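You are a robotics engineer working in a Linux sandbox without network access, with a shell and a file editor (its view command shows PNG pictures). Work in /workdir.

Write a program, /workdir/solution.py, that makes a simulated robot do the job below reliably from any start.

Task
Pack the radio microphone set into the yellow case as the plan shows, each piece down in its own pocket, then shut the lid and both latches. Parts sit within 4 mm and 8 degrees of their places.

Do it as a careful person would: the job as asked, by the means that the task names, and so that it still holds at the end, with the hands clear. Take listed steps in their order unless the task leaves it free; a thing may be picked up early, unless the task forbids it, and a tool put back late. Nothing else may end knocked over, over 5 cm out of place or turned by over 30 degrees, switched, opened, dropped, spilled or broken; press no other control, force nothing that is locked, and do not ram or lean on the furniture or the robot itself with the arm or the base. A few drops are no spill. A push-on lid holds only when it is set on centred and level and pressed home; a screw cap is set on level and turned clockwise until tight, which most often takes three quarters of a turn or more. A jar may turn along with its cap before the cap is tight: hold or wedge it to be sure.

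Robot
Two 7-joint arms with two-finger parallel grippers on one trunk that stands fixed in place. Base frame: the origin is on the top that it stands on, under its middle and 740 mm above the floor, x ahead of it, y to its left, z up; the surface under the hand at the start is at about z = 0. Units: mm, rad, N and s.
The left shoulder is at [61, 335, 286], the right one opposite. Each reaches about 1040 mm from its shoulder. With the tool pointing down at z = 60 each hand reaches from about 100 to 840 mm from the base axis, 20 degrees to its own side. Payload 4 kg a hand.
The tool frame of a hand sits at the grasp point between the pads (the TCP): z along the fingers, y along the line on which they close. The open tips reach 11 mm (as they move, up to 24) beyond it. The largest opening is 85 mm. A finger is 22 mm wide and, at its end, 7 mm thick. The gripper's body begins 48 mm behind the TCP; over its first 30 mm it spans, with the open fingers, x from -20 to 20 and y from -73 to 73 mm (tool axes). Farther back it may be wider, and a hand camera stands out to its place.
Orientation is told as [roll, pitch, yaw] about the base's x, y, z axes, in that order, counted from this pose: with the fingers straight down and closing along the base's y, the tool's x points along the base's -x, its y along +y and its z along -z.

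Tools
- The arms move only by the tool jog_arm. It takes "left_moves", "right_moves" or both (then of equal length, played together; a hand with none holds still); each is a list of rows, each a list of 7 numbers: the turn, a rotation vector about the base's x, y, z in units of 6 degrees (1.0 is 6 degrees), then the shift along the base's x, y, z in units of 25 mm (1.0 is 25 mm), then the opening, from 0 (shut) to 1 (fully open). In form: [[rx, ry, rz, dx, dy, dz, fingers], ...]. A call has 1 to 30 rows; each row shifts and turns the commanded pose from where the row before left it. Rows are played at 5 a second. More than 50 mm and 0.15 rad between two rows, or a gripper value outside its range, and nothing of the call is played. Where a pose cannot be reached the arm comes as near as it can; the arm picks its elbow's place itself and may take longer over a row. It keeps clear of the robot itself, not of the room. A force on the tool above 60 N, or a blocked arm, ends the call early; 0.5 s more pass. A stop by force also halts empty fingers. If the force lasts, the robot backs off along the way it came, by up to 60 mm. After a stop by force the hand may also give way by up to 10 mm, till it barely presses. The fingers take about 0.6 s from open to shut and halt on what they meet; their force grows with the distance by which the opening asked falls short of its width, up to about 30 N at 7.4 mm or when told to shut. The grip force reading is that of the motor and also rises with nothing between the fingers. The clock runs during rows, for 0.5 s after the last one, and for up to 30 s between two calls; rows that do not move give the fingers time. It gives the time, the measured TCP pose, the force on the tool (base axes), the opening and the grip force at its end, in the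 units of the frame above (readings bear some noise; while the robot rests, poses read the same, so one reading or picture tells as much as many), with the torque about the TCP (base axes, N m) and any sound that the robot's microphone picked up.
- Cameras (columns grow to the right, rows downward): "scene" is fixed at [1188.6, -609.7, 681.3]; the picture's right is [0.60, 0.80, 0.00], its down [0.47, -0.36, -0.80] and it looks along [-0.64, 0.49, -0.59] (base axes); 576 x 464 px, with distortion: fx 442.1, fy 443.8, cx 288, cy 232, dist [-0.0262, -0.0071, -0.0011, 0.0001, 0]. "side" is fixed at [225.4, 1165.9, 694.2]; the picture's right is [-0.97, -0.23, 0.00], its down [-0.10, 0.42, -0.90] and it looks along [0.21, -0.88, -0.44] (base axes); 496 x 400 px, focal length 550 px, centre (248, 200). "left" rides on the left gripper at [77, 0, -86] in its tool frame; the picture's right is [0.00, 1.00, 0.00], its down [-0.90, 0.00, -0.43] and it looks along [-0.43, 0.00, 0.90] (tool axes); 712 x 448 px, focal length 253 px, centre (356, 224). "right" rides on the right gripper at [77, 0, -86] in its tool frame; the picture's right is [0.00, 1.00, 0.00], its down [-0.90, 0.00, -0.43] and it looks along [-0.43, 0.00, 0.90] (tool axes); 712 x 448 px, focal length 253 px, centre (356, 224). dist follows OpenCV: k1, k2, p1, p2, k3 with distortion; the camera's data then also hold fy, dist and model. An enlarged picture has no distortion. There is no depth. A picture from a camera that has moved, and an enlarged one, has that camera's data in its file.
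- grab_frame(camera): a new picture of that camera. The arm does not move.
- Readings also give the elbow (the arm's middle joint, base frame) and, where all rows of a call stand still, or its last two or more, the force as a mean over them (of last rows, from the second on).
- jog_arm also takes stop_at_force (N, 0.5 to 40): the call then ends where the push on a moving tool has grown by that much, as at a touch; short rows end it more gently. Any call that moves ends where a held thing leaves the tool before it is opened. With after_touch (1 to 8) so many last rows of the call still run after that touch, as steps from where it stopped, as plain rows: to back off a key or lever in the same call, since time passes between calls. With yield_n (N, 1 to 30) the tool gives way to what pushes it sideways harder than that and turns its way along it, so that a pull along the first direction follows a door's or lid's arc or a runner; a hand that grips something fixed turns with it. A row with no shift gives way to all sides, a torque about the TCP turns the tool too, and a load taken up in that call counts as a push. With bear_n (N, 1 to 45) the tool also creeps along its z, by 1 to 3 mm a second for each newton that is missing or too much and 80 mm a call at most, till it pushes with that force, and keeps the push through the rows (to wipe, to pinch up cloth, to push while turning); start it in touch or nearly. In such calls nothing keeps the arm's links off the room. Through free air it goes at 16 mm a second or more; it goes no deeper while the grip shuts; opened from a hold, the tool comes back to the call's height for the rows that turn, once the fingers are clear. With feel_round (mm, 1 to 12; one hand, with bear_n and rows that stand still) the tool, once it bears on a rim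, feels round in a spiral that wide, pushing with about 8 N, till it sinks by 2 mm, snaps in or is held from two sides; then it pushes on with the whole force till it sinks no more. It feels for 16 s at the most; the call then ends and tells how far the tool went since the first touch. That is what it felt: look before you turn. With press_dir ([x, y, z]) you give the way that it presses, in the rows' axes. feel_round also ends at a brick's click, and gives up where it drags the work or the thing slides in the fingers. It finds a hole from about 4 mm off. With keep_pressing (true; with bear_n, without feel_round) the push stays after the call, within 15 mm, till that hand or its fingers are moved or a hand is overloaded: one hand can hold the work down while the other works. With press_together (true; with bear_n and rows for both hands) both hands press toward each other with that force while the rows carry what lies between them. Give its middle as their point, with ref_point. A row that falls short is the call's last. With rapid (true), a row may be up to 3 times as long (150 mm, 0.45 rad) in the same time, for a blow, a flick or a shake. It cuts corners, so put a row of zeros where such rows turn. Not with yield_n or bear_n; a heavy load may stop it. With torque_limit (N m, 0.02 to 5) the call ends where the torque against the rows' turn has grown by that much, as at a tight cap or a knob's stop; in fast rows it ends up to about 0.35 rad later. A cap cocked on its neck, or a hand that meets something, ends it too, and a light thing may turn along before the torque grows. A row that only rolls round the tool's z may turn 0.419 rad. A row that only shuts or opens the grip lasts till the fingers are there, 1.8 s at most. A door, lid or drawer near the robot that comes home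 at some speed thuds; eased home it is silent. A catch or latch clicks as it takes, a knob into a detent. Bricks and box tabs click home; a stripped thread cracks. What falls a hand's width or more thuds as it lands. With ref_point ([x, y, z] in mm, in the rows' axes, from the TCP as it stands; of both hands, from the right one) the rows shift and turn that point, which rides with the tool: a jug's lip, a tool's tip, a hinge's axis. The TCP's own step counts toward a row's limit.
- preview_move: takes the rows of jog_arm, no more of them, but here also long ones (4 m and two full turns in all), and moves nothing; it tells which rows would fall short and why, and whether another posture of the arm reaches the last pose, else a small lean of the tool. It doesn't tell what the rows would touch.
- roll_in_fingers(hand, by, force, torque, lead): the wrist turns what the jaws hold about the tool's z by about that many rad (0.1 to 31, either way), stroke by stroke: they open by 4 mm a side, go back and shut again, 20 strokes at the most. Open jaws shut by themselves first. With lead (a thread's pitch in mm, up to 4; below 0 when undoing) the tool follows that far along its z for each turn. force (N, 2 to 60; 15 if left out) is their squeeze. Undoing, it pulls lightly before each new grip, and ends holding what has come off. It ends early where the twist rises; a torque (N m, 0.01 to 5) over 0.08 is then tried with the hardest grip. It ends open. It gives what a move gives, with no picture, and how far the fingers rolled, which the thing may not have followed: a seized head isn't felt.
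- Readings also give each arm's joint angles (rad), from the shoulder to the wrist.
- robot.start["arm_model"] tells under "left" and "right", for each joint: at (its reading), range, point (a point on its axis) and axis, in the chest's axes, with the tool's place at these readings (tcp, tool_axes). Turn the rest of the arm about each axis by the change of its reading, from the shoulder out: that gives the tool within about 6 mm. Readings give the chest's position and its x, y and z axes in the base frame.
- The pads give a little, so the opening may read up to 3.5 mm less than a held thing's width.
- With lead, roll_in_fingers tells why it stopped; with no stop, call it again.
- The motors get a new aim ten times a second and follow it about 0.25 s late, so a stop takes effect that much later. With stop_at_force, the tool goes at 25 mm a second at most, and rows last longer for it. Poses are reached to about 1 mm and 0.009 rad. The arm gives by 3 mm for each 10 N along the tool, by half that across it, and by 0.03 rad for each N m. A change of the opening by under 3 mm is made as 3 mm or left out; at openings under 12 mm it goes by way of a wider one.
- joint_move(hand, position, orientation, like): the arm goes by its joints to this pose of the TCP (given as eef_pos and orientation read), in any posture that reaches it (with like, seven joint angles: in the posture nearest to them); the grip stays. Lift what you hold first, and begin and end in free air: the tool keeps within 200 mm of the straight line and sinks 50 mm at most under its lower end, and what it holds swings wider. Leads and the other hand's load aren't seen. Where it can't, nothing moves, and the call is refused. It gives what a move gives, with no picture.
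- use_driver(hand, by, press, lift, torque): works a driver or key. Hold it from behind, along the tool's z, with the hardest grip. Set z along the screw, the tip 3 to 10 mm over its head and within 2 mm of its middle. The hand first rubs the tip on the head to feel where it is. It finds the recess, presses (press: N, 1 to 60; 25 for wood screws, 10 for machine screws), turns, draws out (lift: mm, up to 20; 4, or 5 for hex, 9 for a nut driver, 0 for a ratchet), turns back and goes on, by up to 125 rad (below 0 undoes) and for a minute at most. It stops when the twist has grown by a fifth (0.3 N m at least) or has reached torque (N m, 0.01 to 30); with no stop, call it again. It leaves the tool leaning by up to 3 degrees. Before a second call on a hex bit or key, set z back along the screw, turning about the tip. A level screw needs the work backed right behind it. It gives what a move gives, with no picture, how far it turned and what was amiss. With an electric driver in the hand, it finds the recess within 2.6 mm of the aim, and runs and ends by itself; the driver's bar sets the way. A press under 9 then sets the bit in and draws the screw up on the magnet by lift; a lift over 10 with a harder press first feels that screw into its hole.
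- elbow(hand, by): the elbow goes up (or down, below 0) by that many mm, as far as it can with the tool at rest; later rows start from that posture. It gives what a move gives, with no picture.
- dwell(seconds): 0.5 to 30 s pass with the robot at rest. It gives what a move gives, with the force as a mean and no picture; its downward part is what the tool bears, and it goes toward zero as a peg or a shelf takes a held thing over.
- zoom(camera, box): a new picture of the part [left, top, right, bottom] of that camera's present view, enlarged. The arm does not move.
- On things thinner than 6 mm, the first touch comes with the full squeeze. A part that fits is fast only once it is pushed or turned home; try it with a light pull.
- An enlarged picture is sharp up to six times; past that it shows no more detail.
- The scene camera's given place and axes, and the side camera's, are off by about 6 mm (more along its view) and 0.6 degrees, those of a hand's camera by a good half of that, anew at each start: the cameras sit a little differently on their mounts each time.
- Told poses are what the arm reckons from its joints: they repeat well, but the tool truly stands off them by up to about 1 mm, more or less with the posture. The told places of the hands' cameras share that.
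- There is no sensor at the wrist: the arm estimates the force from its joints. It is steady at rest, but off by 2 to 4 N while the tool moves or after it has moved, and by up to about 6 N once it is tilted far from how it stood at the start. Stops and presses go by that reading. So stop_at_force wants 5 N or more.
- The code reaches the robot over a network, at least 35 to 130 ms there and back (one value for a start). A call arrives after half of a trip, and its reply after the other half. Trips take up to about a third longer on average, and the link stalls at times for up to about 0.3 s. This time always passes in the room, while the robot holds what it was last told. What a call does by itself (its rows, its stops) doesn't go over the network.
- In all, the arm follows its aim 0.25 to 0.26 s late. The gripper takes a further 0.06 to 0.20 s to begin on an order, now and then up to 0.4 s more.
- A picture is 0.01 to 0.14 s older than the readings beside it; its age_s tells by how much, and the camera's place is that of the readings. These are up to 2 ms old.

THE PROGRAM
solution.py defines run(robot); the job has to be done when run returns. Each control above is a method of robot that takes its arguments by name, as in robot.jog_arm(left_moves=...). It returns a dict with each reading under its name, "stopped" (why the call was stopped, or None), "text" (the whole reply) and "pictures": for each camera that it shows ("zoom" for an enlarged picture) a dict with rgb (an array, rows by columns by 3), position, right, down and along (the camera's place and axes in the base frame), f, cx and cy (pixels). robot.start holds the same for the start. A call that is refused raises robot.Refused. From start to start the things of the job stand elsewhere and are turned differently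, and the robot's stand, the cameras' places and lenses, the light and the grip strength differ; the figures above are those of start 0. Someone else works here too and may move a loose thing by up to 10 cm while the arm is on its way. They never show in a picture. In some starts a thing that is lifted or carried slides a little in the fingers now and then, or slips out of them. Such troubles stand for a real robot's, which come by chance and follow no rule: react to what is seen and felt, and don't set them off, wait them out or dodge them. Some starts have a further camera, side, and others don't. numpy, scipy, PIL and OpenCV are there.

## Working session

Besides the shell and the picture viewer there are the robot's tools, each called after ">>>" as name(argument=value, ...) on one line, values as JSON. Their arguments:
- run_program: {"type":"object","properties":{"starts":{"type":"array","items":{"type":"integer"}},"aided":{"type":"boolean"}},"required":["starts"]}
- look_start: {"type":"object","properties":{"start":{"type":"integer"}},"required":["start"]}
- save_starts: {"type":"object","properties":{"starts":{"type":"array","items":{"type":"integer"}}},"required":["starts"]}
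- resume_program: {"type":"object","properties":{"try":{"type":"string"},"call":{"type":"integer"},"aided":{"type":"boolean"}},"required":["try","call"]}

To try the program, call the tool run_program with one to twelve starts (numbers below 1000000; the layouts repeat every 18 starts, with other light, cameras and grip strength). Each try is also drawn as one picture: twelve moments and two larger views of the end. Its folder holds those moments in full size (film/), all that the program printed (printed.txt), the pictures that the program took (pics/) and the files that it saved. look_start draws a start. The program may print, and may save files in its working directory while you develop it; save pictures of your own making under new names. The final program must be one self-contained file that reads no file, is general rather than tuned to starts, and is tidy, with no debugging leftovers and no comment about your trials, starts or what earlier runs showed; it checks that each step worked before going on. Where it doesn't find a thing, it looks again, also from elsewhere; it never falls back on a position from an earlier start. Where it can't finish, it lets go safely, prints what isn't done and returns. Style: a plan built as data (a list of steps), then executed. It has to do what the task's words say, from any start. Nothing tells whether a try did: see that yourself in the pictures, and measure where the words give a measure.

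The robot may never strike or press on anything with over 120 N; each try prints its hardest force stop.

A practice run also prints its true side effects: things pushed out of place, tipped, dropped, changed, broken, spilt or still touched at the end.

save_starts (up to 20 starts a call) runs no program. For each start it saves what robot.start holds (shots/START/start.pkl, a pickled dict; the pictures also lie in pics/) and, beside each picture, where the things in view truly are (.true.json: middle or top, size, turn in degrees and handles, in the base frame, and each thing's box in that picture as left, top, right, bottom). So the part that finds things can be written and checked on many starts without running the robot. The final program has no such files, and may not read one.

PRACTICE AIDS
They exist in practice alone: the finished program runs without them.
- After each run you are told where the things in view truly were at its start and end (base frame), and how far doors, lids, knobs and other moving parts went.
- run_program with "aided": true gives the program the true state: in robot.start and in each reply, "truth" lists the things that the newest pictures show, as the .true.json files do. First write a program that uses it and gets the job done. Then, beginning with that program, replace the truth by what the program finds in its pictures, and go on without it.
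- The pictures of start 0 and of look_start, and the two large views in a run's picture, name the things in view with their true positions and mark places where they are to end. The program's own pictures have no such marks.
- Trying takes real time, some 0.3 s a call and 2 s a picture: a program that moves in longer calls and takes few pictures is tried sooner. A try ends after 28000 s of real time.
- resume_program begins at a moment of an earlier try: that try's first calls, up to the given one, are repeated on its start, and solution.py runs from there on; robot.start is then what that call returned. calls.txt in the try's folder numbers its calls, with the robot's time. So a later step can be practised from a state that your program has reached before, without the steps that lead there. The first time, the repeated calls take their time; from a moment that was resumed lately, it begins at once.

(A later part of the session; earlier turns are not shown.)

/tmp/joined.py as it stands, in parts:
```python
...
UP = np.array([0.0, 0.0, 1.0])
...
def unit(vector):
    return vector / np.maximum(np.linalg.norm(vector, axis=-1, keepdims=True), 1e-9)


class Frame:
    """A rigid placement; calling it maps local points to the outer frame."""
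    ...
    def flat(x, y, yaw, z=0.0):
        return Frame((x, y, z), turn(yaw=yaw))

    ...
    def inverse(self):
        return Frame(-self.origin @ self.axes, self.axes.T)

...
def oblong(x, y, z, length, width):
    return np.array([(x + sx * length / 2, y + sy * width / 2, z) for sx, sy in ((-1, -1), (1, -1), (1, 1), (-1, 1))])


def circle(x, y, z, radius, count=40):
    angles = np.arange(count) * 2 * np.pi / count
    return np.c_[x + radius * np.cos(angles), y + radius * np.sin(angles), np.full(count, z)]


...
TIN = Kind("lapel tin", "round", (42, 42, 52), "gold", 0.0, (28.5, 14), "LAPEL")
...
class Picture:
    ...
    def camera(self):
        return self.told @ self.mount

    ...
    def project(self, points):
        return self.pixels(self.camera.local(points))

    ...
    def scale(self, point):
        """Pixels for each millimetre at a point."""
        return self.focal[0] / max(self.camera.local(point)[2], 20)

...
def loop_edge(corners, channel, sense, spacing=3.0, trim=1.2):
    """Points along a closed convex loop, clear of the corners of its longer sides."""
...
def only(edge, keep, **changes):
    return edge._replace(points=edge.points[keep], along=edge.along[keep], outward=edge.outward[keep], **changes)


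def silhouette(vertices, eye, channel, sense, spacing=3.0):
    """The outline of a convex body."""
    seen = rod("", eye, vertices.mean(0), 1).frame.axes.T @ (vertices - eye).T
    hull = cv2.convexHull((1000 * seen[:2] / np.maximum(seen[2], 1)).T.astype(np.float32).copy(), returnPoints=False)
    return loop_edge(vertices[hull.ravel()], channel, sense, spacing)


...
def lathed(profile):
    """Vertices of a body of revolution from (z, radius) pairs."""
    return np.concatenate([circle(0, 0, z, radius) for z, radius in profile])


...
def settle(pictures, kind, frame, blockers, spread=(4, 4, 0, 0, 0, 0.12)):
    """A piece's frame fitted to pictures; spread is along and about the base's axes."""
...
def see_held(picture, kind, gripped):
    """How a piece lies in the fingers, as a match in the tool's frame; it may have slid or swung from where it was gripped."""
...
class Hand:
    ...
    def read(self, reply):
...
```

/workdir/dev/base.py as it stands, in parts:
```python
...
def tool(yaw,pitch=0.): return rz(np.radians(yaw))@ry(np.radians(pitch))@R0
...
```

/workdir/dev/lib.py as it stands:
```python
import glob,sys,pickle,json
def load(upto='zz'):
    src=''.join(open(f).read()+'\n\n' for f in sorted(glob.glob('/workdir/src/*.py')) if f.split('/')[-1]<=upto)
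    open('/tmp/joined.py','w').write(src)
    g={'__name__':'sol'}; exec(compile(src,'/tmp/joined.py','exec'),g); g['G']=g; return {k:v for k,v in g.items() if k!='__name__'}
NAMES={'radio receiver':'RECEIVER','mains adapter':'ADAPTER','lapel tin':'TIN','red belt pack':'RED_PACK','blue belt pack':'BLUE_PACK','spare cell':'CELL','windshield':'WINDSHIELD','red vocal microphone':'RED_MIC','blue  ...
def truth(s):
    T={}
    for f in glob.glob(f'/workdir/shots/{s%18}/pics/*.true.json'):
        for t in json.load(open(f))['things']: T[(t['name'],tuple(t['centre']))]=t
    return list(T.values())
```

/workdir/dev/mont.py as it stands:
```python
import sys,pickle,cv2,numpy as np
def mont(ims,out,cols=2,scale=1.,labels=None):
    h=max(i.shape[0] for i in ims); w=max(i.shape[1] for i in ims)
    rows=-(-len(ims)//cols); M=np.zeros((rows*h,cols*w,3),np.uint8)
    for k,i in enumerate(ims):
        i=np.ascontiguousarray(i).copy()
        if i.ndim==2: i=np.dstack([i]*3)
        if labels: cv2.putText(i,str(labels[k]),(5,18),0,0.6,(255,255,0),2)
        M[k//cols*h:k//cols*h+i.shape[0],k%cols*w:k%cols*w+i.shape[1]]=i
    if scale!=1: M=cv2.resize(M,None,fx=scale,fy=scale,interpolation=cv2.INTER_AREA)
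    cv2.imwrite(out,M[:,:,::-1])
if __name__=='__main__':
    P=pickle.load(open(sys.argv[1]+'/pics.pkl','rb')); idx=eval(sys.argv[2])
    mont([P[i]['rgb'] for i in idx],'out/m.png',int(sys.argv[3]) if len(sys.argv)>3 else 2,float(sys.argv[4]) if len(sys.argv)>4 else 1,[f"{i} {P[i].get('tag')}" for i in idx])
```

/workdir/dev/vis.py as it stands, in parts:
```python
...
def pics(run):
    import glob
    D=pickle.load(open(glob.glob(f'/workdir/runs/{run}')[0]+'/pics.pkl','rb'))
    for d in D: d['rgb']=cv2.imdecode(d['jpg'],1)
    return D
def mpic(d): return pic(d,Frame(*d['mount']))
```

```bash
cd /workdir && ls runs | tail -30; grep -n -i -B3 -A12 "BEAR" runs/022_start36/log.txt | cut -c1-200 | sed -n 1,70p; grep -h "see_held.*tin" runs/02[12]*/log.txt | cut -c1-170 | head -40
```

```text
013_start4
014_start4
015_start4
016_start4
017_start1
017_start2
018_start18
018_start19
018_start21
018_start25
018_start26
018_start31
019_start31
020_start18
021_start41
021_start46
021_start51
022_start36
022_start38
022_start39
022_start40
022_start42
022_start45
022_start47
022_start48
022_start49
022_start50
022_start52
022_start53
023_start45
133-[317 496s] see_case   #56 True 0.91/112 case [ 399.3 -105.1] 126.45 err [-0.7 -2.1] -0.6 
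134-[320 499s] feel   short 19.7 [ 0.9 -0.2 19.7] F [-0.3  0.3  2.5] 
135-[321 499s] see_held   #57 spare cell 0.66 shown 0.60 moved [ 0.9 -1.5  2.8] [-0.1 -0.1  0. ] err [-0.8 -1.3 -2.7] 0.2 tilt 0 sq 29.6 
136:[322 518s] bear   BEAR [319.  -28.2  83.1] F [-0.4 -0.6  8.6] : [-0.5, 2.7, 0.2] chest 
137-[324 520s] fingers   28 -> 28.1 0.1 
138-[327 523s] see_case   #58 True 0.92/148 case [ 399.3 -105.1] 126.46 err [-0.7 -2.1] -0.5 
139-[327 523s] sits   #58 True spare cell 0.87 shown 0.81 [ 1.8 -0.5 -1.1] seat-err [-0.8 -3.1 -0. ] -0.5 tilt 0 
140-[332 535s] choose spare cell right [ 850. -307.  131.] [ -0. -35.  43.] w20 twist 0.0 tcost 0 legs 1 
141-[335 542s] track   #59 spare cell 1.9 0.75 shown 1.00 err [-0.2 -1.  -0. ] 0.5 tilt 0 
142-[339 548s] feel   short 1.1 [ 0.3  0.4 -1. ] F [0.1 0.5 0.3] 
143-[341 550s] fingers   0 -> 20.2 29.7 
144-[348 562s] see_held   #60 spare cell 0.54 shown 0.53 moved [2.  0.3 1.7] [-0.1  0.   0.1] err [ 0.9 -1.2 -2.6] -0.7 tilt 0 sq 30.5 
145-[348 562s] see_case   #60 True 0.88/50 case [ 398.7 -102.9] 126.47 err [-1.3  0.1] -0.5 
146-[353 568s] feel   short 0.2 [ 0.2 -0.1  0.1] F [-0.8  1.1  0.5] 
147-[354 568s] see_held   #61 spare cell 0.62 shown 0.50 moved [-0.4  0.5 -0. ] [-0.1 -0.1  0.1] err [-0.3 -0.6 -0.1] -0.6 tilt 0 sq 29.5 
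148-[354 568s] see_case   #61 True 0.74/35 case [ 399.2 -102.9] 126.60 err [-0.8  0.1] -0.4 
--
211-[514 852s] see_case   #77 True 0.91/65 case [ 400.5 -104.3] 126.51 err [ 0.5 -1.3] -0.5 
212-[517 855s] feel   short 21.5 [ 0.1 -0.1 21.5] F [-0.3 -1.   2. ] 
213-[518 855s] see_held   #78 lapel tin 0.71 shown 0.78 moved [ 0.1 -0.8  0.3] [-0.1  0.2  0. ] err [-0.6  1.  -1.3] -0.4 tilt 1 sq 29.7 
214:[519 866s]   STOP jog_arm stopped in row 5 (left hand): it sank and bears again, or is held from two sides; the commanded pose is now the measured one
215:[519 866s] bear   BEAR [265.5 -53.7  78. ] F [-0.8 -1.5  0.8] : [-3.3, 1.9, -21.3] che 
216-[524 871s] see_case   #79 True 0.85/97 case [ 400.4 -104.2] 126.51 err [ 0.4 -1.2] -0.5 
217-[524 871s] sits   #79 False lapel tin 0.75 shown 0.73 [ 1.2  1.7 -3.8] seat-err [1.8 0.3 0. ] -0.5 tilt 0 
218-[524 871s] insert SETBACK the lapel tin does not sit in the tin pocket
219-[531 885s] recover  
220-[536 905s] visit right [236.  75. 255.] [ 19. 443.] share 0.55 
221-[540 910s] visit right [113.  -4. 258.] [  2. 457.] share 0.47 
222-[545 918s] visit right [ -87. -104.  202.] [-13. 366.] share 1.00 
223-[550 930s] visit right [ -74. -143.  212.] [-12. 157.] share 0.96 
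224-[551 930s] match_fallen   FALLEN #[81, 82, 83] lapel tin near [ -84. -137.   18.] 0.23 shown 1.00 [ -67. -109.   47.] up [0.94 0.11 0.31] err [-332.8  -56.    -4.7] 119.7 tilt 0 cpu 12.4
225-[551 930s] inspect   FALLEN -> spare cell turns 3 pocket inner cell pocket lean 0 err [ 1.7 -1.4 -0. ] -0.5 tilt 0 cpu 13.2
226-[554 950s] visit right [245.  52. 208.] [-14. 209.] share 1.00 
227-[558 953s] visit right [231.  48. 197.] [  9. 241.] share 1.00 
--
250-[619 1065s] see_case   #93 True 0.97/29 case [ 399.9 -102.4] 126.60 err [-0.1  0.6] -0.4 
251-[622 1069s] feel   short 21.1 [ 0.2 -0.2 21.1] F [-1.7 -1.7  0.3] 
252-[623 1069s] see_held   #94 lapel tin 0.56 shown 0.77 moved [-0.4 -0.5  0.1] [-0.1 -0.2 -0. ] err [ 1.8 -0.9  0.5] -0.2 tilt 7 sq 29.3 
253:[624 1078s]   STOP jog_arm stopped in row 5 (left hand): it sank and bears again, or is held from two sides; the commanded pose is now the measured one
254:[624 1078s] bear   BEAR [277.5 -64.9  84.7] F [-2.6 -1.1  3.5] : [7.5, -8.8, -13.2] che 
255-[629 1082s] see_case   #95 True 0.76/38 case [ 399.8 -102. ] 126.94 err [-0.2  1. ] -0.1 
256-[629 1082s] sits   #95 False lapel tin 0.31 shown 0.73 [ 0.4 -0.6  0.6] seat-err [-4.2  4.5 -7. ] -0.1 tilt 39 
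257-[629 1082s] insert SETBACK the lapel tin does not sit in the tin pocket
258-[636 1094s] recover  
259-[640 1105s] visit left [306. 144. 245.] [  23. -305.] share 0.52 
260-[644 1112s] visit left [282.  92. 220.] [ -25. -214.] share 1.00 
261-[648 1119s] visit left [275. 103. 208.] [ -16. -338.] share 1.00 
262-[652 1124s] visit left [297. -19. 250.] [ -20. -268.] share 1.00 
263-[653 1124s] match_fallen   FALLEN #[97, 98, 99] lapel tin near [266. -38.  67.] 0.66 shown 0.74 [271. -55.  59.] up [-0.64 -0.07  0.77] err [-0.5  1.2 -0.1] 170.6 tilt 39 cpu 10.4
264-[653 1124s] inspect   FALLEN -> lapel tin turns 3 pocket None lean 40 err [-0.5  1.2 -0.1] -1.7 tilt 39 cpu 10.9
265-[654 1124s] choose lapel tin left [274. -60. 166.] [   0.   12. -414.] w42.0 twist 0.0 tcost -4 legs 4 cpu 3.6
266-[658 1147s] track   #100 lapel tin 0.4 0.79 shown 0.98 err [-0.6  0.8 -0.1] -1.1 tilt 39 
--
291-[729 1269s] see_case   #109 True 0.82/40 case [ 400.3 -104.2] 126.56 err [ 0.3 -1.2] -0.4 
292-[732 1272s] feel   short 20.2 [-0.  -0.4 20.2] F [-0.3 -1.2  2.5] 
293-[733 1272s] see_held   #110 lapel tin 0.76 shown 0.74 moved [ 0.1 -0.7  2.1] [0.1 0.6 0. ] err [-1.1  0.8 -2.3] -0.3 tilt 1 sq 29.7 
294:[734 1277s]   STOP jog_arm stopped in row 5 (left hand): it sank and bears again, or is held from two sides; the commanded pose is now the measured one
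295:[734 1277s] bear   BEAR [269.  -51.8  77.4] F [-0.1  0.8  4. ] : [0.5, 0.9, -21.6] ches 
296-[739 1281s] see_case   #111 True 1.00/43 case [ 399.6 -103.6] 126.49 err [-0.4 -0.6] -0.5 
297-[739 1281s] sits   #111 True lapel tin 0.77 shown 0.72 [-0.2 -0.  -3.2] seat-err [-2.   0.9  0. ] -0.5 tilt 0 
298-[742 1284s] visit left [ 393. -119.  227.] [   0. -138.] share 0.99 
299-[743 1284s] see_case   #112 True 0.97/32 case [ 399.7 -102.8] 126.53 err [-0.3  0.2] -0.5 
300-[743 1284s] sits   #112 True red belt pack 0.83 shown 0.74 [ 1.1  0.2 -1.6] seat-err [ 0.8 -0.   0. ] -0.5 tilt 0 
301-[743 1284s] sits   #112 True red microphone 0.84 shown 0.99 [-0.1  0.5 -0.1] seat-err [-0.6  0.2 -0.5] -0.5 tilt 15 
302-[743 1284s] sits   #112 True blue belt pack 0.88 shown 0.74 [ 1.3 -0.  -0.9] seat-err [ 0.3 -0.3  0. ] -0.5 tilt 0 
303-[743 1284s] sits   #112 True windshield 0.73 shown 0.61 [-0.2 -0.4 -1.2] seat-err [-0.3 -0.6  0. ] 19.5 tilt 0 
304-[743 1284s] sits   #112 True blue microphone 0.84 shown 0.99 [ 1.  -0.2 -0.1] seat-err [-0.1  0.4 -0.5] 0.5 tilt 15 
305-[743 1284s] sits   #112 True spare cell 0.63 shown 0.70 [ 1.  -1.5 -2.7] seat-err [-0.4 -0.8  0. ] -0.5 tilt 0 
306-[743 1284s] sits   #112 True windshield 0.73 shown 0.61 [-0.5 -1.1 -0.8] seat-err [0.6 2.2 0. ] -119.5 tilt 0 
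307-[743 1284s] sits   #112 True mains adapter 0.87 shown 0.58 [ 0.2 -0.8 -1. ] seat-err [-0.8  1.   0. ] -0.5 tilt 0 
[358 598s] see_held   #55 lapel tin 0.12 shown 0.52 moved [0.4 0.5 0.6] [ 0. -0.  0.] err [-0.7  1.4 95.2] -11.7 tilt 0 sq 34.3 
[424 769s] see_held   #65 lapel tin 0.72 shown 0.69 moved [ 0.4 -0.3 -0.5] [0.3 0.3 0. ] err [-0.6 -0.8 -3. ] 0.6 tilt 1 sq 42.8 
[461 846s] see_held   #69 lapel tin 0.79 shown 0.75 moved [0.1 0.6 2.7] [-0.2  0.9  0.1] err [ 0.1 -1.7 -2. ] 0.3 tilt 0 sq 43.0 
[467 851s] see_held   #70 lapel tin 0.85 shown 0.75 moved [0.  0.2 2.5] [-0.1  0.8  0.1] err [ 0.5 -1.2 -1.9] -0.3 tilt 1 sq 42.8 
[658 1269s] see_held   #98 lapel tin 0.14 shown 0.53 moved [0.7 0.5 2. ] [ 0.1 -0.1  0. ] err [ 1.  -1.8 95.1] -1.1 tilt 0 sq 28.9 
[700 1381s] see_held   #104 lapel tin 0.65 shown 0.70 moved [-0.2 -0.6 -1.4] [-0.5  0.5 -0.2] err [-0.9  0.3 -1. ] -0.4 tilt 1 sq 35.9 
[734 1447s] see_held   #108 lapel tin 0.78 shown 0.78 moved [-0.4 -0.2  2.3] [0.1 1.2 0. ] err [ 0.1 -0.7 -2.6] -0.5 tilt 0 sq 36.2 
[740 1451s] see_held   #109 lapel tin 0.80 shown 0.79 moved [ 0.8 -0.1  1.1] [0.  0.2 0. ] err [ 0.6 -1.2 -1.5] -0.4 tilt 1 sq 35.6 
[464 764s] see_held   #72 lapel tin 0.83 shown 0.78 moved [-1.7 -0.6  1.3] [0.  0.4 0. ] err [ 0.1  1.2 -1.4] -0.4 tilt 0 sq 29.9 
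[508 846s] see_held   #76 lapel tin 0.70 shown 0.78 moved [ 0.1 -0.4  0.3] [-0.1  0.3  0. ] err [-0.1  0.6 -1.3] -0.5 tilt 0 sq 29.6 
[514 852s] see_held   #77 lapel tin 0.72 shown 0.78 moved [ 0.2 -0.5  0.2] [-0.1  0.3  0. ] err [-0.7  1.4 -1.1] -0.5 tilt 0 sq 30.1 
[518 855s] see_held   #78 lapel tin 0.71 shown 0.78 moved [ 0.1 -0.8  0.3] [-0.1  0.2  0. ] err [-0.6  1.  -1.3] -0.4 tilt 1 sq 29.7 
[579 1004s] see_held   #88 lapel tin 0.78 shown 0.71 moved [-1.7 -0.4  0.6] [0.4 0.3 0. ] err [-0.4  0.7 -2. ] 0.3 tilt 1 sq 29.7 
[613 1059s] see_held   #92 lapel tin 0.79 shown 0.77 moved [-1.7 -0.6  1.7] [-0.1  0.8  0. ] err [ 0.6  1.5 -0.9] -0.3 tilt 0 sq 30.4 
[619 1065s] see_held   #93 lapel tin 0.77 shown 0.77 moved [-0.8 -0.5  1.3] [-0.1  1.1  0. ] err [ 0.7  0.8 -0.5] -0.3 tilt 1 sq 30.0 
[623 1069s] see_held   #94 lapel tin 0.56 shown 0.77 moved [-0.4 -0.5  0.1] [-0.1 -0.2 -0. ] err [ 1.8 -0.9  0.5] -0.2 tilt 7 sq 29.3 
[671 1167s] see_held   #101 lapel tin 0.79 shown 0.77 moved [-1.4 -0.2  0.5] [-0.   0.5  0. ] err [ 0.8  1.2 -1.3] -0.8 tilt 0 sq 30.2 
[723 1263s] see_held   #108 lapel tin 0.76 shown 0.76 moved [-0.4 -0.5  2.4] [ 0.1  1.  -0. ] err [-0.9  0.6 -2.4] -0.1 tilt 0 sq 29.6 
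[729 1269s] see_held   #109 lapel tin 0.76 shown 0.75 moved [-0.2 -0.9  2.3] [0.1 0.7 0. ] err [-1.2  0.1 -2.5] -1.0 tilt 1 sq 29.6 
[733 1272s] see_held   #110 lapel tin 0.76 shown 0.74 moved [ 0.1 -0.7  2.1] [0.1 0.6 0. ] err [-1.1  0.8 -2.3] -0.3 tilt 1 sq 29.7 
[263 408s] see_held   #45 lapel tin 0.77 shown 0.76 moved [-0.2  1.5  1.4] [-0.3 -0.5 -0. ] err [-0.6 -1.7 -1.4] -1.0 tilt 0 sq 44.5 
[269 414s] see_held   #46 lapel tin 0.83 shown 0.75 moved [-0.4  0.9  1.4] [-0.2 -0.6 -0. ] err [-0.7 -1.2 -0.9] -1.1 tilt 0 sq 44.4 
[496 965s] see_held   #86 lapel tin 0.78 shown 0.75 moved [ 0.2 -0.5  1.4] [-0.3 -0.2  0. ] err [-0.5  0.2 -1.3] -0.0 tilt 0 sq 38.5 
[502 971s] see_held   #87 lapel tin 0.83 shown 0.75 moved [ 0.  -0.5  1.1] [-0.3 -0.4  0. ] err [-0.9  0.1 -1.4] -0.0 tilt 1 sq 38.3 
[281 479s] see_held   #51 lapel tin 0.74 shown 0.75 moved [-1.2 -0.6  0.6] [-0.2 -0.5 -0. ] err [ 0.  -0.7 -0.8] 0.0 tilt 0 sq 35.8 
[287 485s] see_held   #52 lapel tin 0.81 shown 0.74 moved [-0.9 -0.5 -0.1] [-0.4 -0.6  0. ] err [-0.5 -0.6 -0.5] 0.0 tilt 0 sq 35.6 
[291 489s] see_held   #53 lapel tin 0.75 shown 0.75 moved [-2.2 -0.1  1.6] [-0.1 -1.7  0. ] err [-0.3 -2.2 -1.4] -0.0 tilt 3 sq 35.6 
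[267 439s] see_held   #46 lapel tin 0.70 shown 0.78 moved [-0.4  1.   2.4] [-0.2  0.7 -0.1] err [ 0.2 -1.6 -2.1] -0.3 tilt 0 sq 29.7 
[273 446s] see_held   #47 lapel tin 0.76 shown 0.75 moved [-0.4  0.9  1.7] [ 0.1 -0.3 -0.1] err [ 0.2 -1.1 -1.1] -0.4 tilt 1 sq 29.7 
[281 460s] see_held   #46 lapel tin 0.73 shown 0.78 moved [-0.9 -0.1  3.3] [-0.   0.8 -0.1] err [ 0.5 -0.4 -2.8] 0.5 tilt 0 sq 41.1 
[287 466s] see_held   #47 lapel tin 0.73 shown 0.80 moved [0.4 0.1 1.7] [ 0.1 -0.1  0. ] err [ 2.2 -0.7 -1.5] -0.1 tilt 1 sq 40.7 
[803 1557s] see_held   #130 lapel tin 0.78 shown 0.75 moved [ 0.1 -0.3  1. ] [-0.1 -0.5 -0.1] err [-0.4  0.6 -0.7] 0.4 tilt 0 sq 37.4 
[809 1563s] see_held   #131 lapel tin 0.83 shown 0.75 moved [ 0.1 -0.2  1. ] [ 0.  -0.5 -0.1] err [-0.6  0.  -1.6] -0.3 tilt 1 sq 37.6 
[246 403s] see_held   #44 lapel tin 0.74 shown 0.74 moved [-2.3 -0.7  1.1] [-0.2 -0.3 -0. ] err [-1.5 -0.6 -0.7] -0.4 tilt 0 sq 42.1 
[252 409s] see_held   #45 lapel tin 0.81 shown 0.76 moved [-2.2 -1.   0.8] [-0.1 -0.4 -0. ] err [-1.5  0.2 -0.4] -0.4 tilt 1 sq 42.9 
[292 468s] see_held   #54 lapel tin 0.67 shown 0.76 moved [-0.4 -0.6  1. ] [ 0.2 -0.6  0. ] err [ 0.8  0.9 -1. ] 0.4 tilt 0 sq 37.2 
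[298 474s] see_held   #55 lapel tin 0.81 shown 0.75 moved [-0.5 -1.   0.8] [ 0.4 -0.5 -0. ] err [ 1.   1.1 -0.7] 0.7 tilt 1 sq 37.8 
[271 451s] see_held   #48 lapel tin 0.75 shown 0.76 moved [-0.2 -0.4  0.7] [-0.3 -0.3  0. ] err [-0.2  0.8 -0.8] -0.1 tilt 0 sq 30.7 
[277 457s] see_held   #49 lapel tin 0.83 shown 0.77 moved [-0.5  0.3  1. ] [-0.3  0.4  0.1] err [ 0.5 -0.4 -0.9] -0.5 tilt 1 sq 31.2 
[280 452s] see_held   #51 lapel tin 0.75 shown 0.76 moved [-2.5 -0.1  1. ] [-0.2 -0.3 -0.1] err [-0.5  0.3 -1.7] -0.1 tilt 0 sq 42.6 
```

```bash
cd /workdir && cat src/f_outlines.py | sed -n 1,110p; cat dev/vis.py
```

```text
# ---------------------------------------------------------------- how the things look

def loop_edge(corners, channel, sense, spacing=3.0, trim=1.2):
    """Points along a closed convex loop, clear of the corners of its longer sides."""
    corners = np.array(corners, float)
    points, along = [], []
    for a, b in zip(corners, np.roll(corners, -1, axis=0)):
        length = np.linalg.norm(b - a)
        if length > 1:
            count = max(int((length - 2 * trim) / spacing), 1)
            points.append(a + np.outer(trim + (np.arange(count) + 0.5) / count * (length - 2 * trim), (b - a) / length))
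            along.append(np.tile((b - a) / length, (count, 1)))
    points = np.concatenate(points)
    return Edge(points, np.concatenate(along), unit(points - corners.mean(0)), channel, sense)


def only(edge, keep, **changes):
    return edge._replace(points=edge.points[keep], along=edge.along[keep], outward=edge.outward[keep], **changes)


def silhouette(vertices, eye, channel, sense, spacing=3.0):
    """The outline of a convex body."""
    seen = rod("", eye, vertices.mean(0), 1).frame.axes.T @ (vertices - eye).T
    hull = cv2.convexHull((1000 * seen[:2] / np.maximum(seen[2], 1)).T.astype(np.float32).copy(), returnPoints=False)
    return loop_edge(vertices[hull.ravel()], channel, sense, spacing)


def bevelled(half, bevel):
    return np.array([np.multiply(signs, half - bevel * (np.arange(3) != axis))
                     for signs in itertools.product((-1, 1), repeat=3) for axis in range(3)])


def lathed(profile):
    """Vertices of a body of revolution from (z, radius) pairs."""
    return np.concatenate([circle(0, 0, z, radius) for z, radius in profile])


WINDSHIELD_SHAPE = lathed([(-30, 18.9), (-27, 21), (11, 21), (21.8, 18), (28.3, 10.6), (30, 0.5)])
TIN_SHAPE = lathed([(-26, 20.5), (18, 21), (26, 21)])
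MIC_BODY = lathed([(-82.3, MIC_RADIUS), (49, MIC_RADIUS)])[:, [2, 0, 1]]
MIC_TAIL = lathed([(-101, MIC_RADIUS), (-82.3, MIC_RADIUS)])[:, [2, 0, 1]]
MIC_HEAD = lathed([(61, 20), (84, 20), (93.5, 17), (99.5, 10), (101, 0.5)])[:, [2, 0, 1]]
MIC_RING = np.concatenate([circle(0, 0, x, 24, 6) for x in (49, 61)])[:, [2, 0, 1]]


def mic_edges(kind, eye):
    body = silhouette(MIC_BODY, eye, kind.tint, 1)
    clear = ~Solids([rod("", (49, 0, 0), (61, 0, 0), 21)]).hide(eye, body.points, spare=0.5)
    edges = [only(body, clear & (np.abs(body.along[:, 0]) > 0.9))]
    for x, side in ((-82.3, -1), (49, 1)):
        rim = loop_edge(circle(0, 0, x, MIC_RADIUS)[:, [2, 0, 1]], kind.tint, 1)
        facing = (unit(eye - rim.points) * rim.outward).sum(1) > 0.25
        if side < 0 or eye[0] < 47:
            edges.append(only(rim._replace(outward=np.tile([side, 0.0, 0.0], (len(rim.points), 1))), facing))
    if eye[0] > 51:
        ring = loop_edge(MIC_RING[:6], kind.tint, -1, spacing=2.0)
        reach = (ring.points - eye) * ((ring.points[:, 2:] - 12) / (eye[2] - ring.points[:, 2:])) + ring.points
        edges.append(only(ring, (ring.points[:, 2] > 12) & (np.abs(reach[:, 1]) < 9)))
    ring, tail, head = (silhouette(shape, eye, "light", sense, 2.0) for shape, sense in ((MIC_RING, -1), (MIC_TAIL, -1), (MIC_HEAD, 0)))
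    return edges + [only(ring, np.abs(ring.points[:, 1]) > 19), only(tail, tail.points[:, 0] < -85), only(head, head.points[:, 0] > 86)]


def piece_edges(kind):
    """A function that lists a piece's edges as seen from a point in its frame."""
    half = np.array(kind.size) / 2

    def edges(eye):
        if kind.form == "mic":
            return mic_edges(kind, eye)
        if kind is WINDSHIELD:
            return [silhouette(WINDSHIELD_SHAPE, eye, kind.tint, 1)]
        if kind is TIN:
            body = silhouette(TIN_SHAPE, eye, kind.tint, 1)
            out = [only(body, body.points[:, 2] < 14), loop_edge(circle(0, 0, half[2], 21), "light", 0)]
        elif kind.tint == "pale":
            out = [silhouette(bevelled(half, kind.bevel), eye, "light", 0)]
        else:
            out = [silhouette(bevelled(half, kind.bevel), eye, kind.tint, 1)]
        if unit(eye - half * UP)[2] > 0.3:
            if kind.label:
                label = oblong(0, 0, half[2] + 0.2, *kind.label)
                channel, sense = ("light", 1) if kind in (TIN, RECEIVER) else (kind.tint, -1)
                out.append(loop_edge(label, channel, sense, 7.0 if kind is RECEIVER else 3.0))
            if kind is RECEIVER:
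                out += [loop_edge(circle(x, 0, half[2] + 0.5, 6, 14), "gold", 1) for x in (-54, 54)]
        return out

    return edges


def pocket_rims(pocket):
    """The upper edge of a pocket, in the case frame."""
    kind, frame = pocket.kinds[0], Frame.flat(pocket.x, pocket.y, pocket.yaw, FOAM_TOP)
    if kind.form == "round":
        return [loop_edge(frame(circle(0, 0, 0, kind.size[0] / 2 + 1.5, 32)), "light", 0)]
    if kind.form == "box":
        return [loop_edge(frame(oblong(0, 0, 0, kind.size[0] + 3, kind.size[1] + 3)), "light", 0, 4.0, 2.5)]
    rims = [loop_edge(frame(oblong(x, 0, 0, length, width)), "light", 0, 5.0, 2.5) for x, length, width in ((-27, 152, 33), (76, 54, 51))]
    return [only(rim, np.abs(frame.local(rim.points)[:, 0] - 49) > 1) for rim in rims]


def joined(edges):
    return Edge(*(np.concatenate([edge[i] for edge in edges]) for i in range(3)), edges[0].channel, edges[0].sense)


def steepness(edge, eye):
    """Above 0 where the inner face of a wall that hangs from an edge shows."""
    inward = np.cross(edge.along, UP)
    inward *= -np.sign((inward * edge.outward).sum(1, keepdims=True))
    return ((eye - edge.points) * inward).sum(1) / np.maximum(eye[2] - edge.points[:, 2], 1)
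import sys; sys.path.insert(0,'/workdir/dev')
from lib import *
import time
globals().update(load())
from mont import mont
def pic(p,mount=None):
    return Picture(p,mount,Frame(p['tcp'],p['R']) if 'tcp' in p else None,p.get('opening'))
def overlay(P,edges,frame,blockers=None,im=None,reach=1.0):
    im=P.rgb.copy() if im is None else im; loc=P.camera.inverse()@frame
    for e,pts,px,n in traced(P,edges(loc.inverse().origin),loc,blockers):
        w=max(reach*P.focal[0]/np.median(loc(pts)[:,2]),2.5); o,c=edge_offsets(P,e,px,n,w)
        for u,oo,cc in zip(px,o,c): cv2.circle(im,tuple(np.round(u*16).astype(int)),20,(0,255,0) if cc>.2 and abs(oo)<max(.6*w,1.8) else (255,0,255),-1,cv2.LINE_AA,4)
    return im
def pics(run):
    import glob
    D=pickle.load(open(glob.glob(f'/workdir/runs/{run}')[0]+'/pics.pkl','rb'))
    for d in D: d['rgb']=cv2.imdecode(d['jpg'],1)
    return D
def mpic(d): return pic(d,Frame(*d['mount']))
```

```bash
cd /workdir/dev && cat > a7.py <<'E'
from vis import *
ims=[];names=[]
for run in ['022_start36','022_start40','022_start49']:
    D=pics(run)
    for i,d in enumerate(D):
        T=[t for t in d['truth'] if t['name']=='lapel tin']
        if not T: continue
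        t=T[0]; P=mpic(d); c=np.array(t['centre'])
        if d['tag'] not in('identify','insert','watch_load','check_pockets'): continue
        s=P.scale(c); u=P.project(c)
        if s<2.2 or not(60<u[0]<P.size[0]-60 and 60<u[1]<P.size[1]-60): continue
        f=Frame.flat(c[0],c[1],np.radians(t['yaw']),c[2])
        im=P.rgb.copy(); r=int(45*s); x0,y0=max(int(u[0])-r,0),max(int(u[1])-r,0)
        k=400/(2*r); cr=cv2.resize(im[y0:y0+2*r,x0:x0+2*r],None,fx=k,fy=k,interpolation=cv2.INTER_CUBIC); out=np.zeros((400,400,3),np.uint8); out[:cr.shape[0],:cr.shape[1]]=cr[:400,:400]
        for z,rr in((26,21),(18,21),(-26,20.5)):
            for q in P.project(f(circle(0,0,z,rr,36))): cv2.circle(out,tuple((((q+.5-(x0,y0))*k-.5)*16).astype(int)),18,(255,0,255),-1,cv2.LINE_AA,4)
        ims.append(out); names.append(f"{run[-2:]} {i} {d['tag']} {t['size']}")
    del D
print(len(ims),names)
mont(ims[::max(1,len(ims)//12)][:12],'/workdir/out/m.png',4,1,names[::max(1,len(ims)//12)][:12])
E
python a7.py
```

```text
7 ['36 26 identify [42.0, 42.0, 52.0]', '36 74 identify [42.0, 42.0, 52.0]', '36 90 identify [42.0, 42.0, 52.0]', '36 103 identify [42.0, 42.0, 52.0]', '36 106 identify [42.0, 42.0, 52.0]', '40 15 identify [42.0, 42.0, 52.0]', '49 22 identify [42.0, 42.0, 52.0]']
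```

View /workdir/out/m.png

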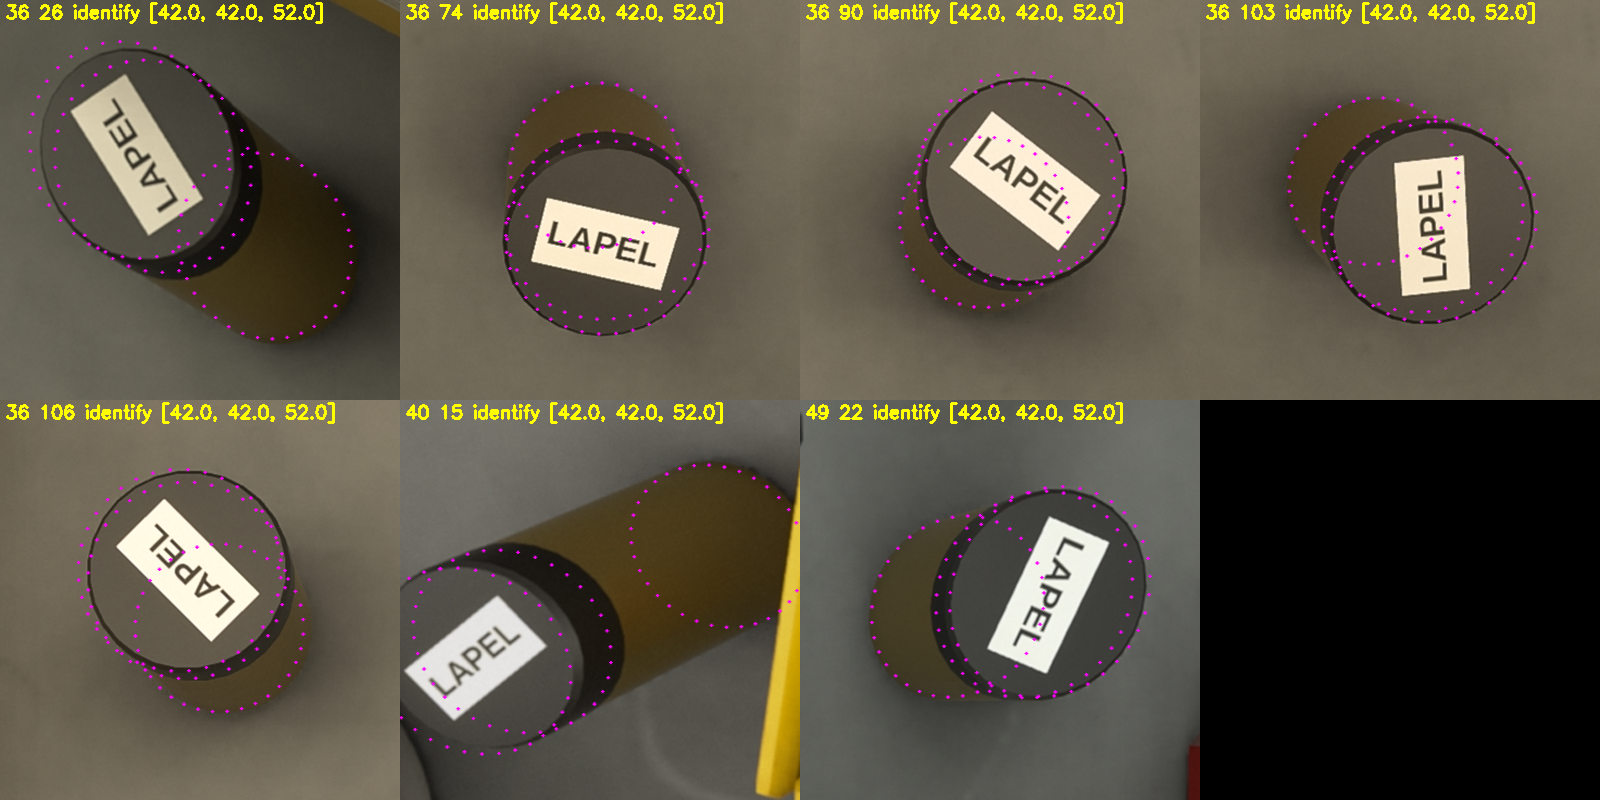

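```bash
cd /workdir/dev && cat lib.py | head -30; cat > a8.py <<'E'
from vis import *
import glob
S=[]
for run in sorted(glob.glob('/workdir/runs/022_*')):
    run=run.split('/')[-1]
    D=pickle.load(open(f'/workdir/runs/{run}/pics.pkl','rb'))
    log=open(f'/workdir/runs/{run}/log.txt').read()
    import re
    held={int(m) for m in re.findall(r'see_held +#(\d+) lapel tin 0\.[5-9]',log)}
    sat={int(m) for m in re.findall(r'sits +#(\d+) \w+ lapel tin 0\.[5-9]',log)}
    for i in held|sat:
        d=D[i]; d['rgb']=cv2.imdecode(d['jpg'],1); S.append((run,i,i in held,d))
    del D
pickle.dump(S,open('/workdir/out/tin.pkl','wb')); print(len(S))
E
python a8.py
cat > a9.py <<'E'
from vis import *
S=pickle.load(open('/workdir/out/tin.pkl','rb'))
def mk(r,z,lab,body_r=21,lz=.2):
    shape=lathed([(-26,body_r-.5),(18,body_r),(26,body_r)])
    def pe(kind):
        def edges(eye):
            body=silhouette(shape,eye,'gold',1)
            out=[only(body,body.points[:,2]<12),loop_edge(circle(0,0,z,r),'light',0)]
            if unit(eye-26*UP)[2]>.3: out.append(loop_edge(oblong(0,0,26+lz,*lab),'light',1,3.0))
            return out
        return edges
    return pe
PS=[(h,mpic(d),[t for t in d['truth'] if t['name']=='lapel tin'][0]) for _,_,h,d in S]
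for args in eval(sys.argv[1]):
    G['piece_edges']=mk(*args); E={True:[],False:[]}
    for h,P,t in PS:
        if t.get('tilt',0)>2: continue
        f=Frame.flat(*t['centre'][:2],np.radians(t['yaw']),t['centre'][2])
        if h: m=see_held(P,TIN,P.tool.inverse()@f); o=(P.tool@m.frame).origin
        else: m=settle([P],TIN,f,None,(1.5,1.5,3,.03,.03,.03)); o=m.frame.origin
        e=o-f.origin; c=unit((P.camera.origin-f.origin)*(1,1,0)); E[h].append([e@c,e@np.cross(UP,c),e[2],m.score])
    print(args,*[f'{"held" if h else "sat"} {np.mean(E[h],0).round(2)} sd {np.std(E[h],0).round(2)}' for h in E])
E
python a9.py "[(21,26,(28.5,14)),(20.5,26,(28.5,14)),(20,26,(28.5,14)),(19.5,26,(28.5,14)),(20,26,(28,13.5)),(20,26,(28.5,14),20.5),(20,26,(28.5,14),20)]"
```

```text
import glob,sys,pickle,json
def load(upto='zz'):
    src=''.join(open(f).read()+'\n\n' for f in sorted(glob.glob('/workdir/src/*.py')) if f.split('/')[-1]<=upto)
    open('/tmp/joined.py','w').write(src)
    g={'__name__':'sol'}; exec(compile(src,'/tmp/joined.py','exec'),g); g['G']=g; return {k:v for k,v in g.items() if k!='__name__'}
NAMES={'radio receiver':'RECEIVER','mains adapter':'ADAPTER','lapel tin':'TIN','red belt pack':'RED_PACK','blue belt pack':'BLUE_PACK','spare cell':'CELL','windshield':'WINDSHIELD','red vocal microphone':'RED_MIC','blue vocal microphone':'BLUE_MIC'}
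def truth(s):
    T={}
    for f in glob.glob(f'/workdir/shots/{s%18}/pics/*.true.json'):
        for t in json.load(open(f))['things']: T[(t['name'],tuple(t['centre']))]=t
    return list(T.values())
55
(21, 26, (28.5, 14)) held [-0.1   0.28 -1.61  0.77] sd [0.7  0.85 0.67 0.05] sat [-0.2   0.07 -1.99  0.69] sd [0.54 1.16 0.99 0.03]
(20.5, 26, (28.5, 14)) held [ 0.12  0.26 -1.03  0.77] sd [0.78 0.86 0.53 0.05] sat [ 0.19  0.07 -0.38  0.7 ] sd [0.61 1.15 0.71 0.03]
(20, 26, (28.5, 14)) held [ 0.43  0.25 -0.34  0.77] sd [0.83 0.84 0.44 0.05] sat [0.67 0.04 1.55 0.71] sd [0.73 1.15 0.64 0.03]
(19.5, 26, (28.5, 14)) held [0.86 0.25 0.44 0.75] sd [0.76 0.82 0.6  0.06] sat [1.06 0.04 3.22 0.72] sd [0.81 1.13 1.04 0.03]
(20, 26, (28, 13.5)) held [ 0.46  0.24 -0.3   0.76] sd [0.81 0.83 0.44 0.05] sat [0.73 0.05 1.75 0.71] sd [0.73 1.14 0.65 0.03]
(20, 26, (28.5, 14), 20.5) held [ 0.91  0.25 -0.09  0.77] sd [0.76 0.83 0.51 0.05] sat [0.7  0.02 1.6  0.71] sd [0.65 1.04 0.69 0.03]
(20, 26, (28.5, 14), 20) held [1.36 0.25 0.16 0.77] sd [0.73 0.8  0.55 0.05] sat [ 0.71 -0.04  1.6   0.71] sd [0.66 1.   0.69 0.03]
```

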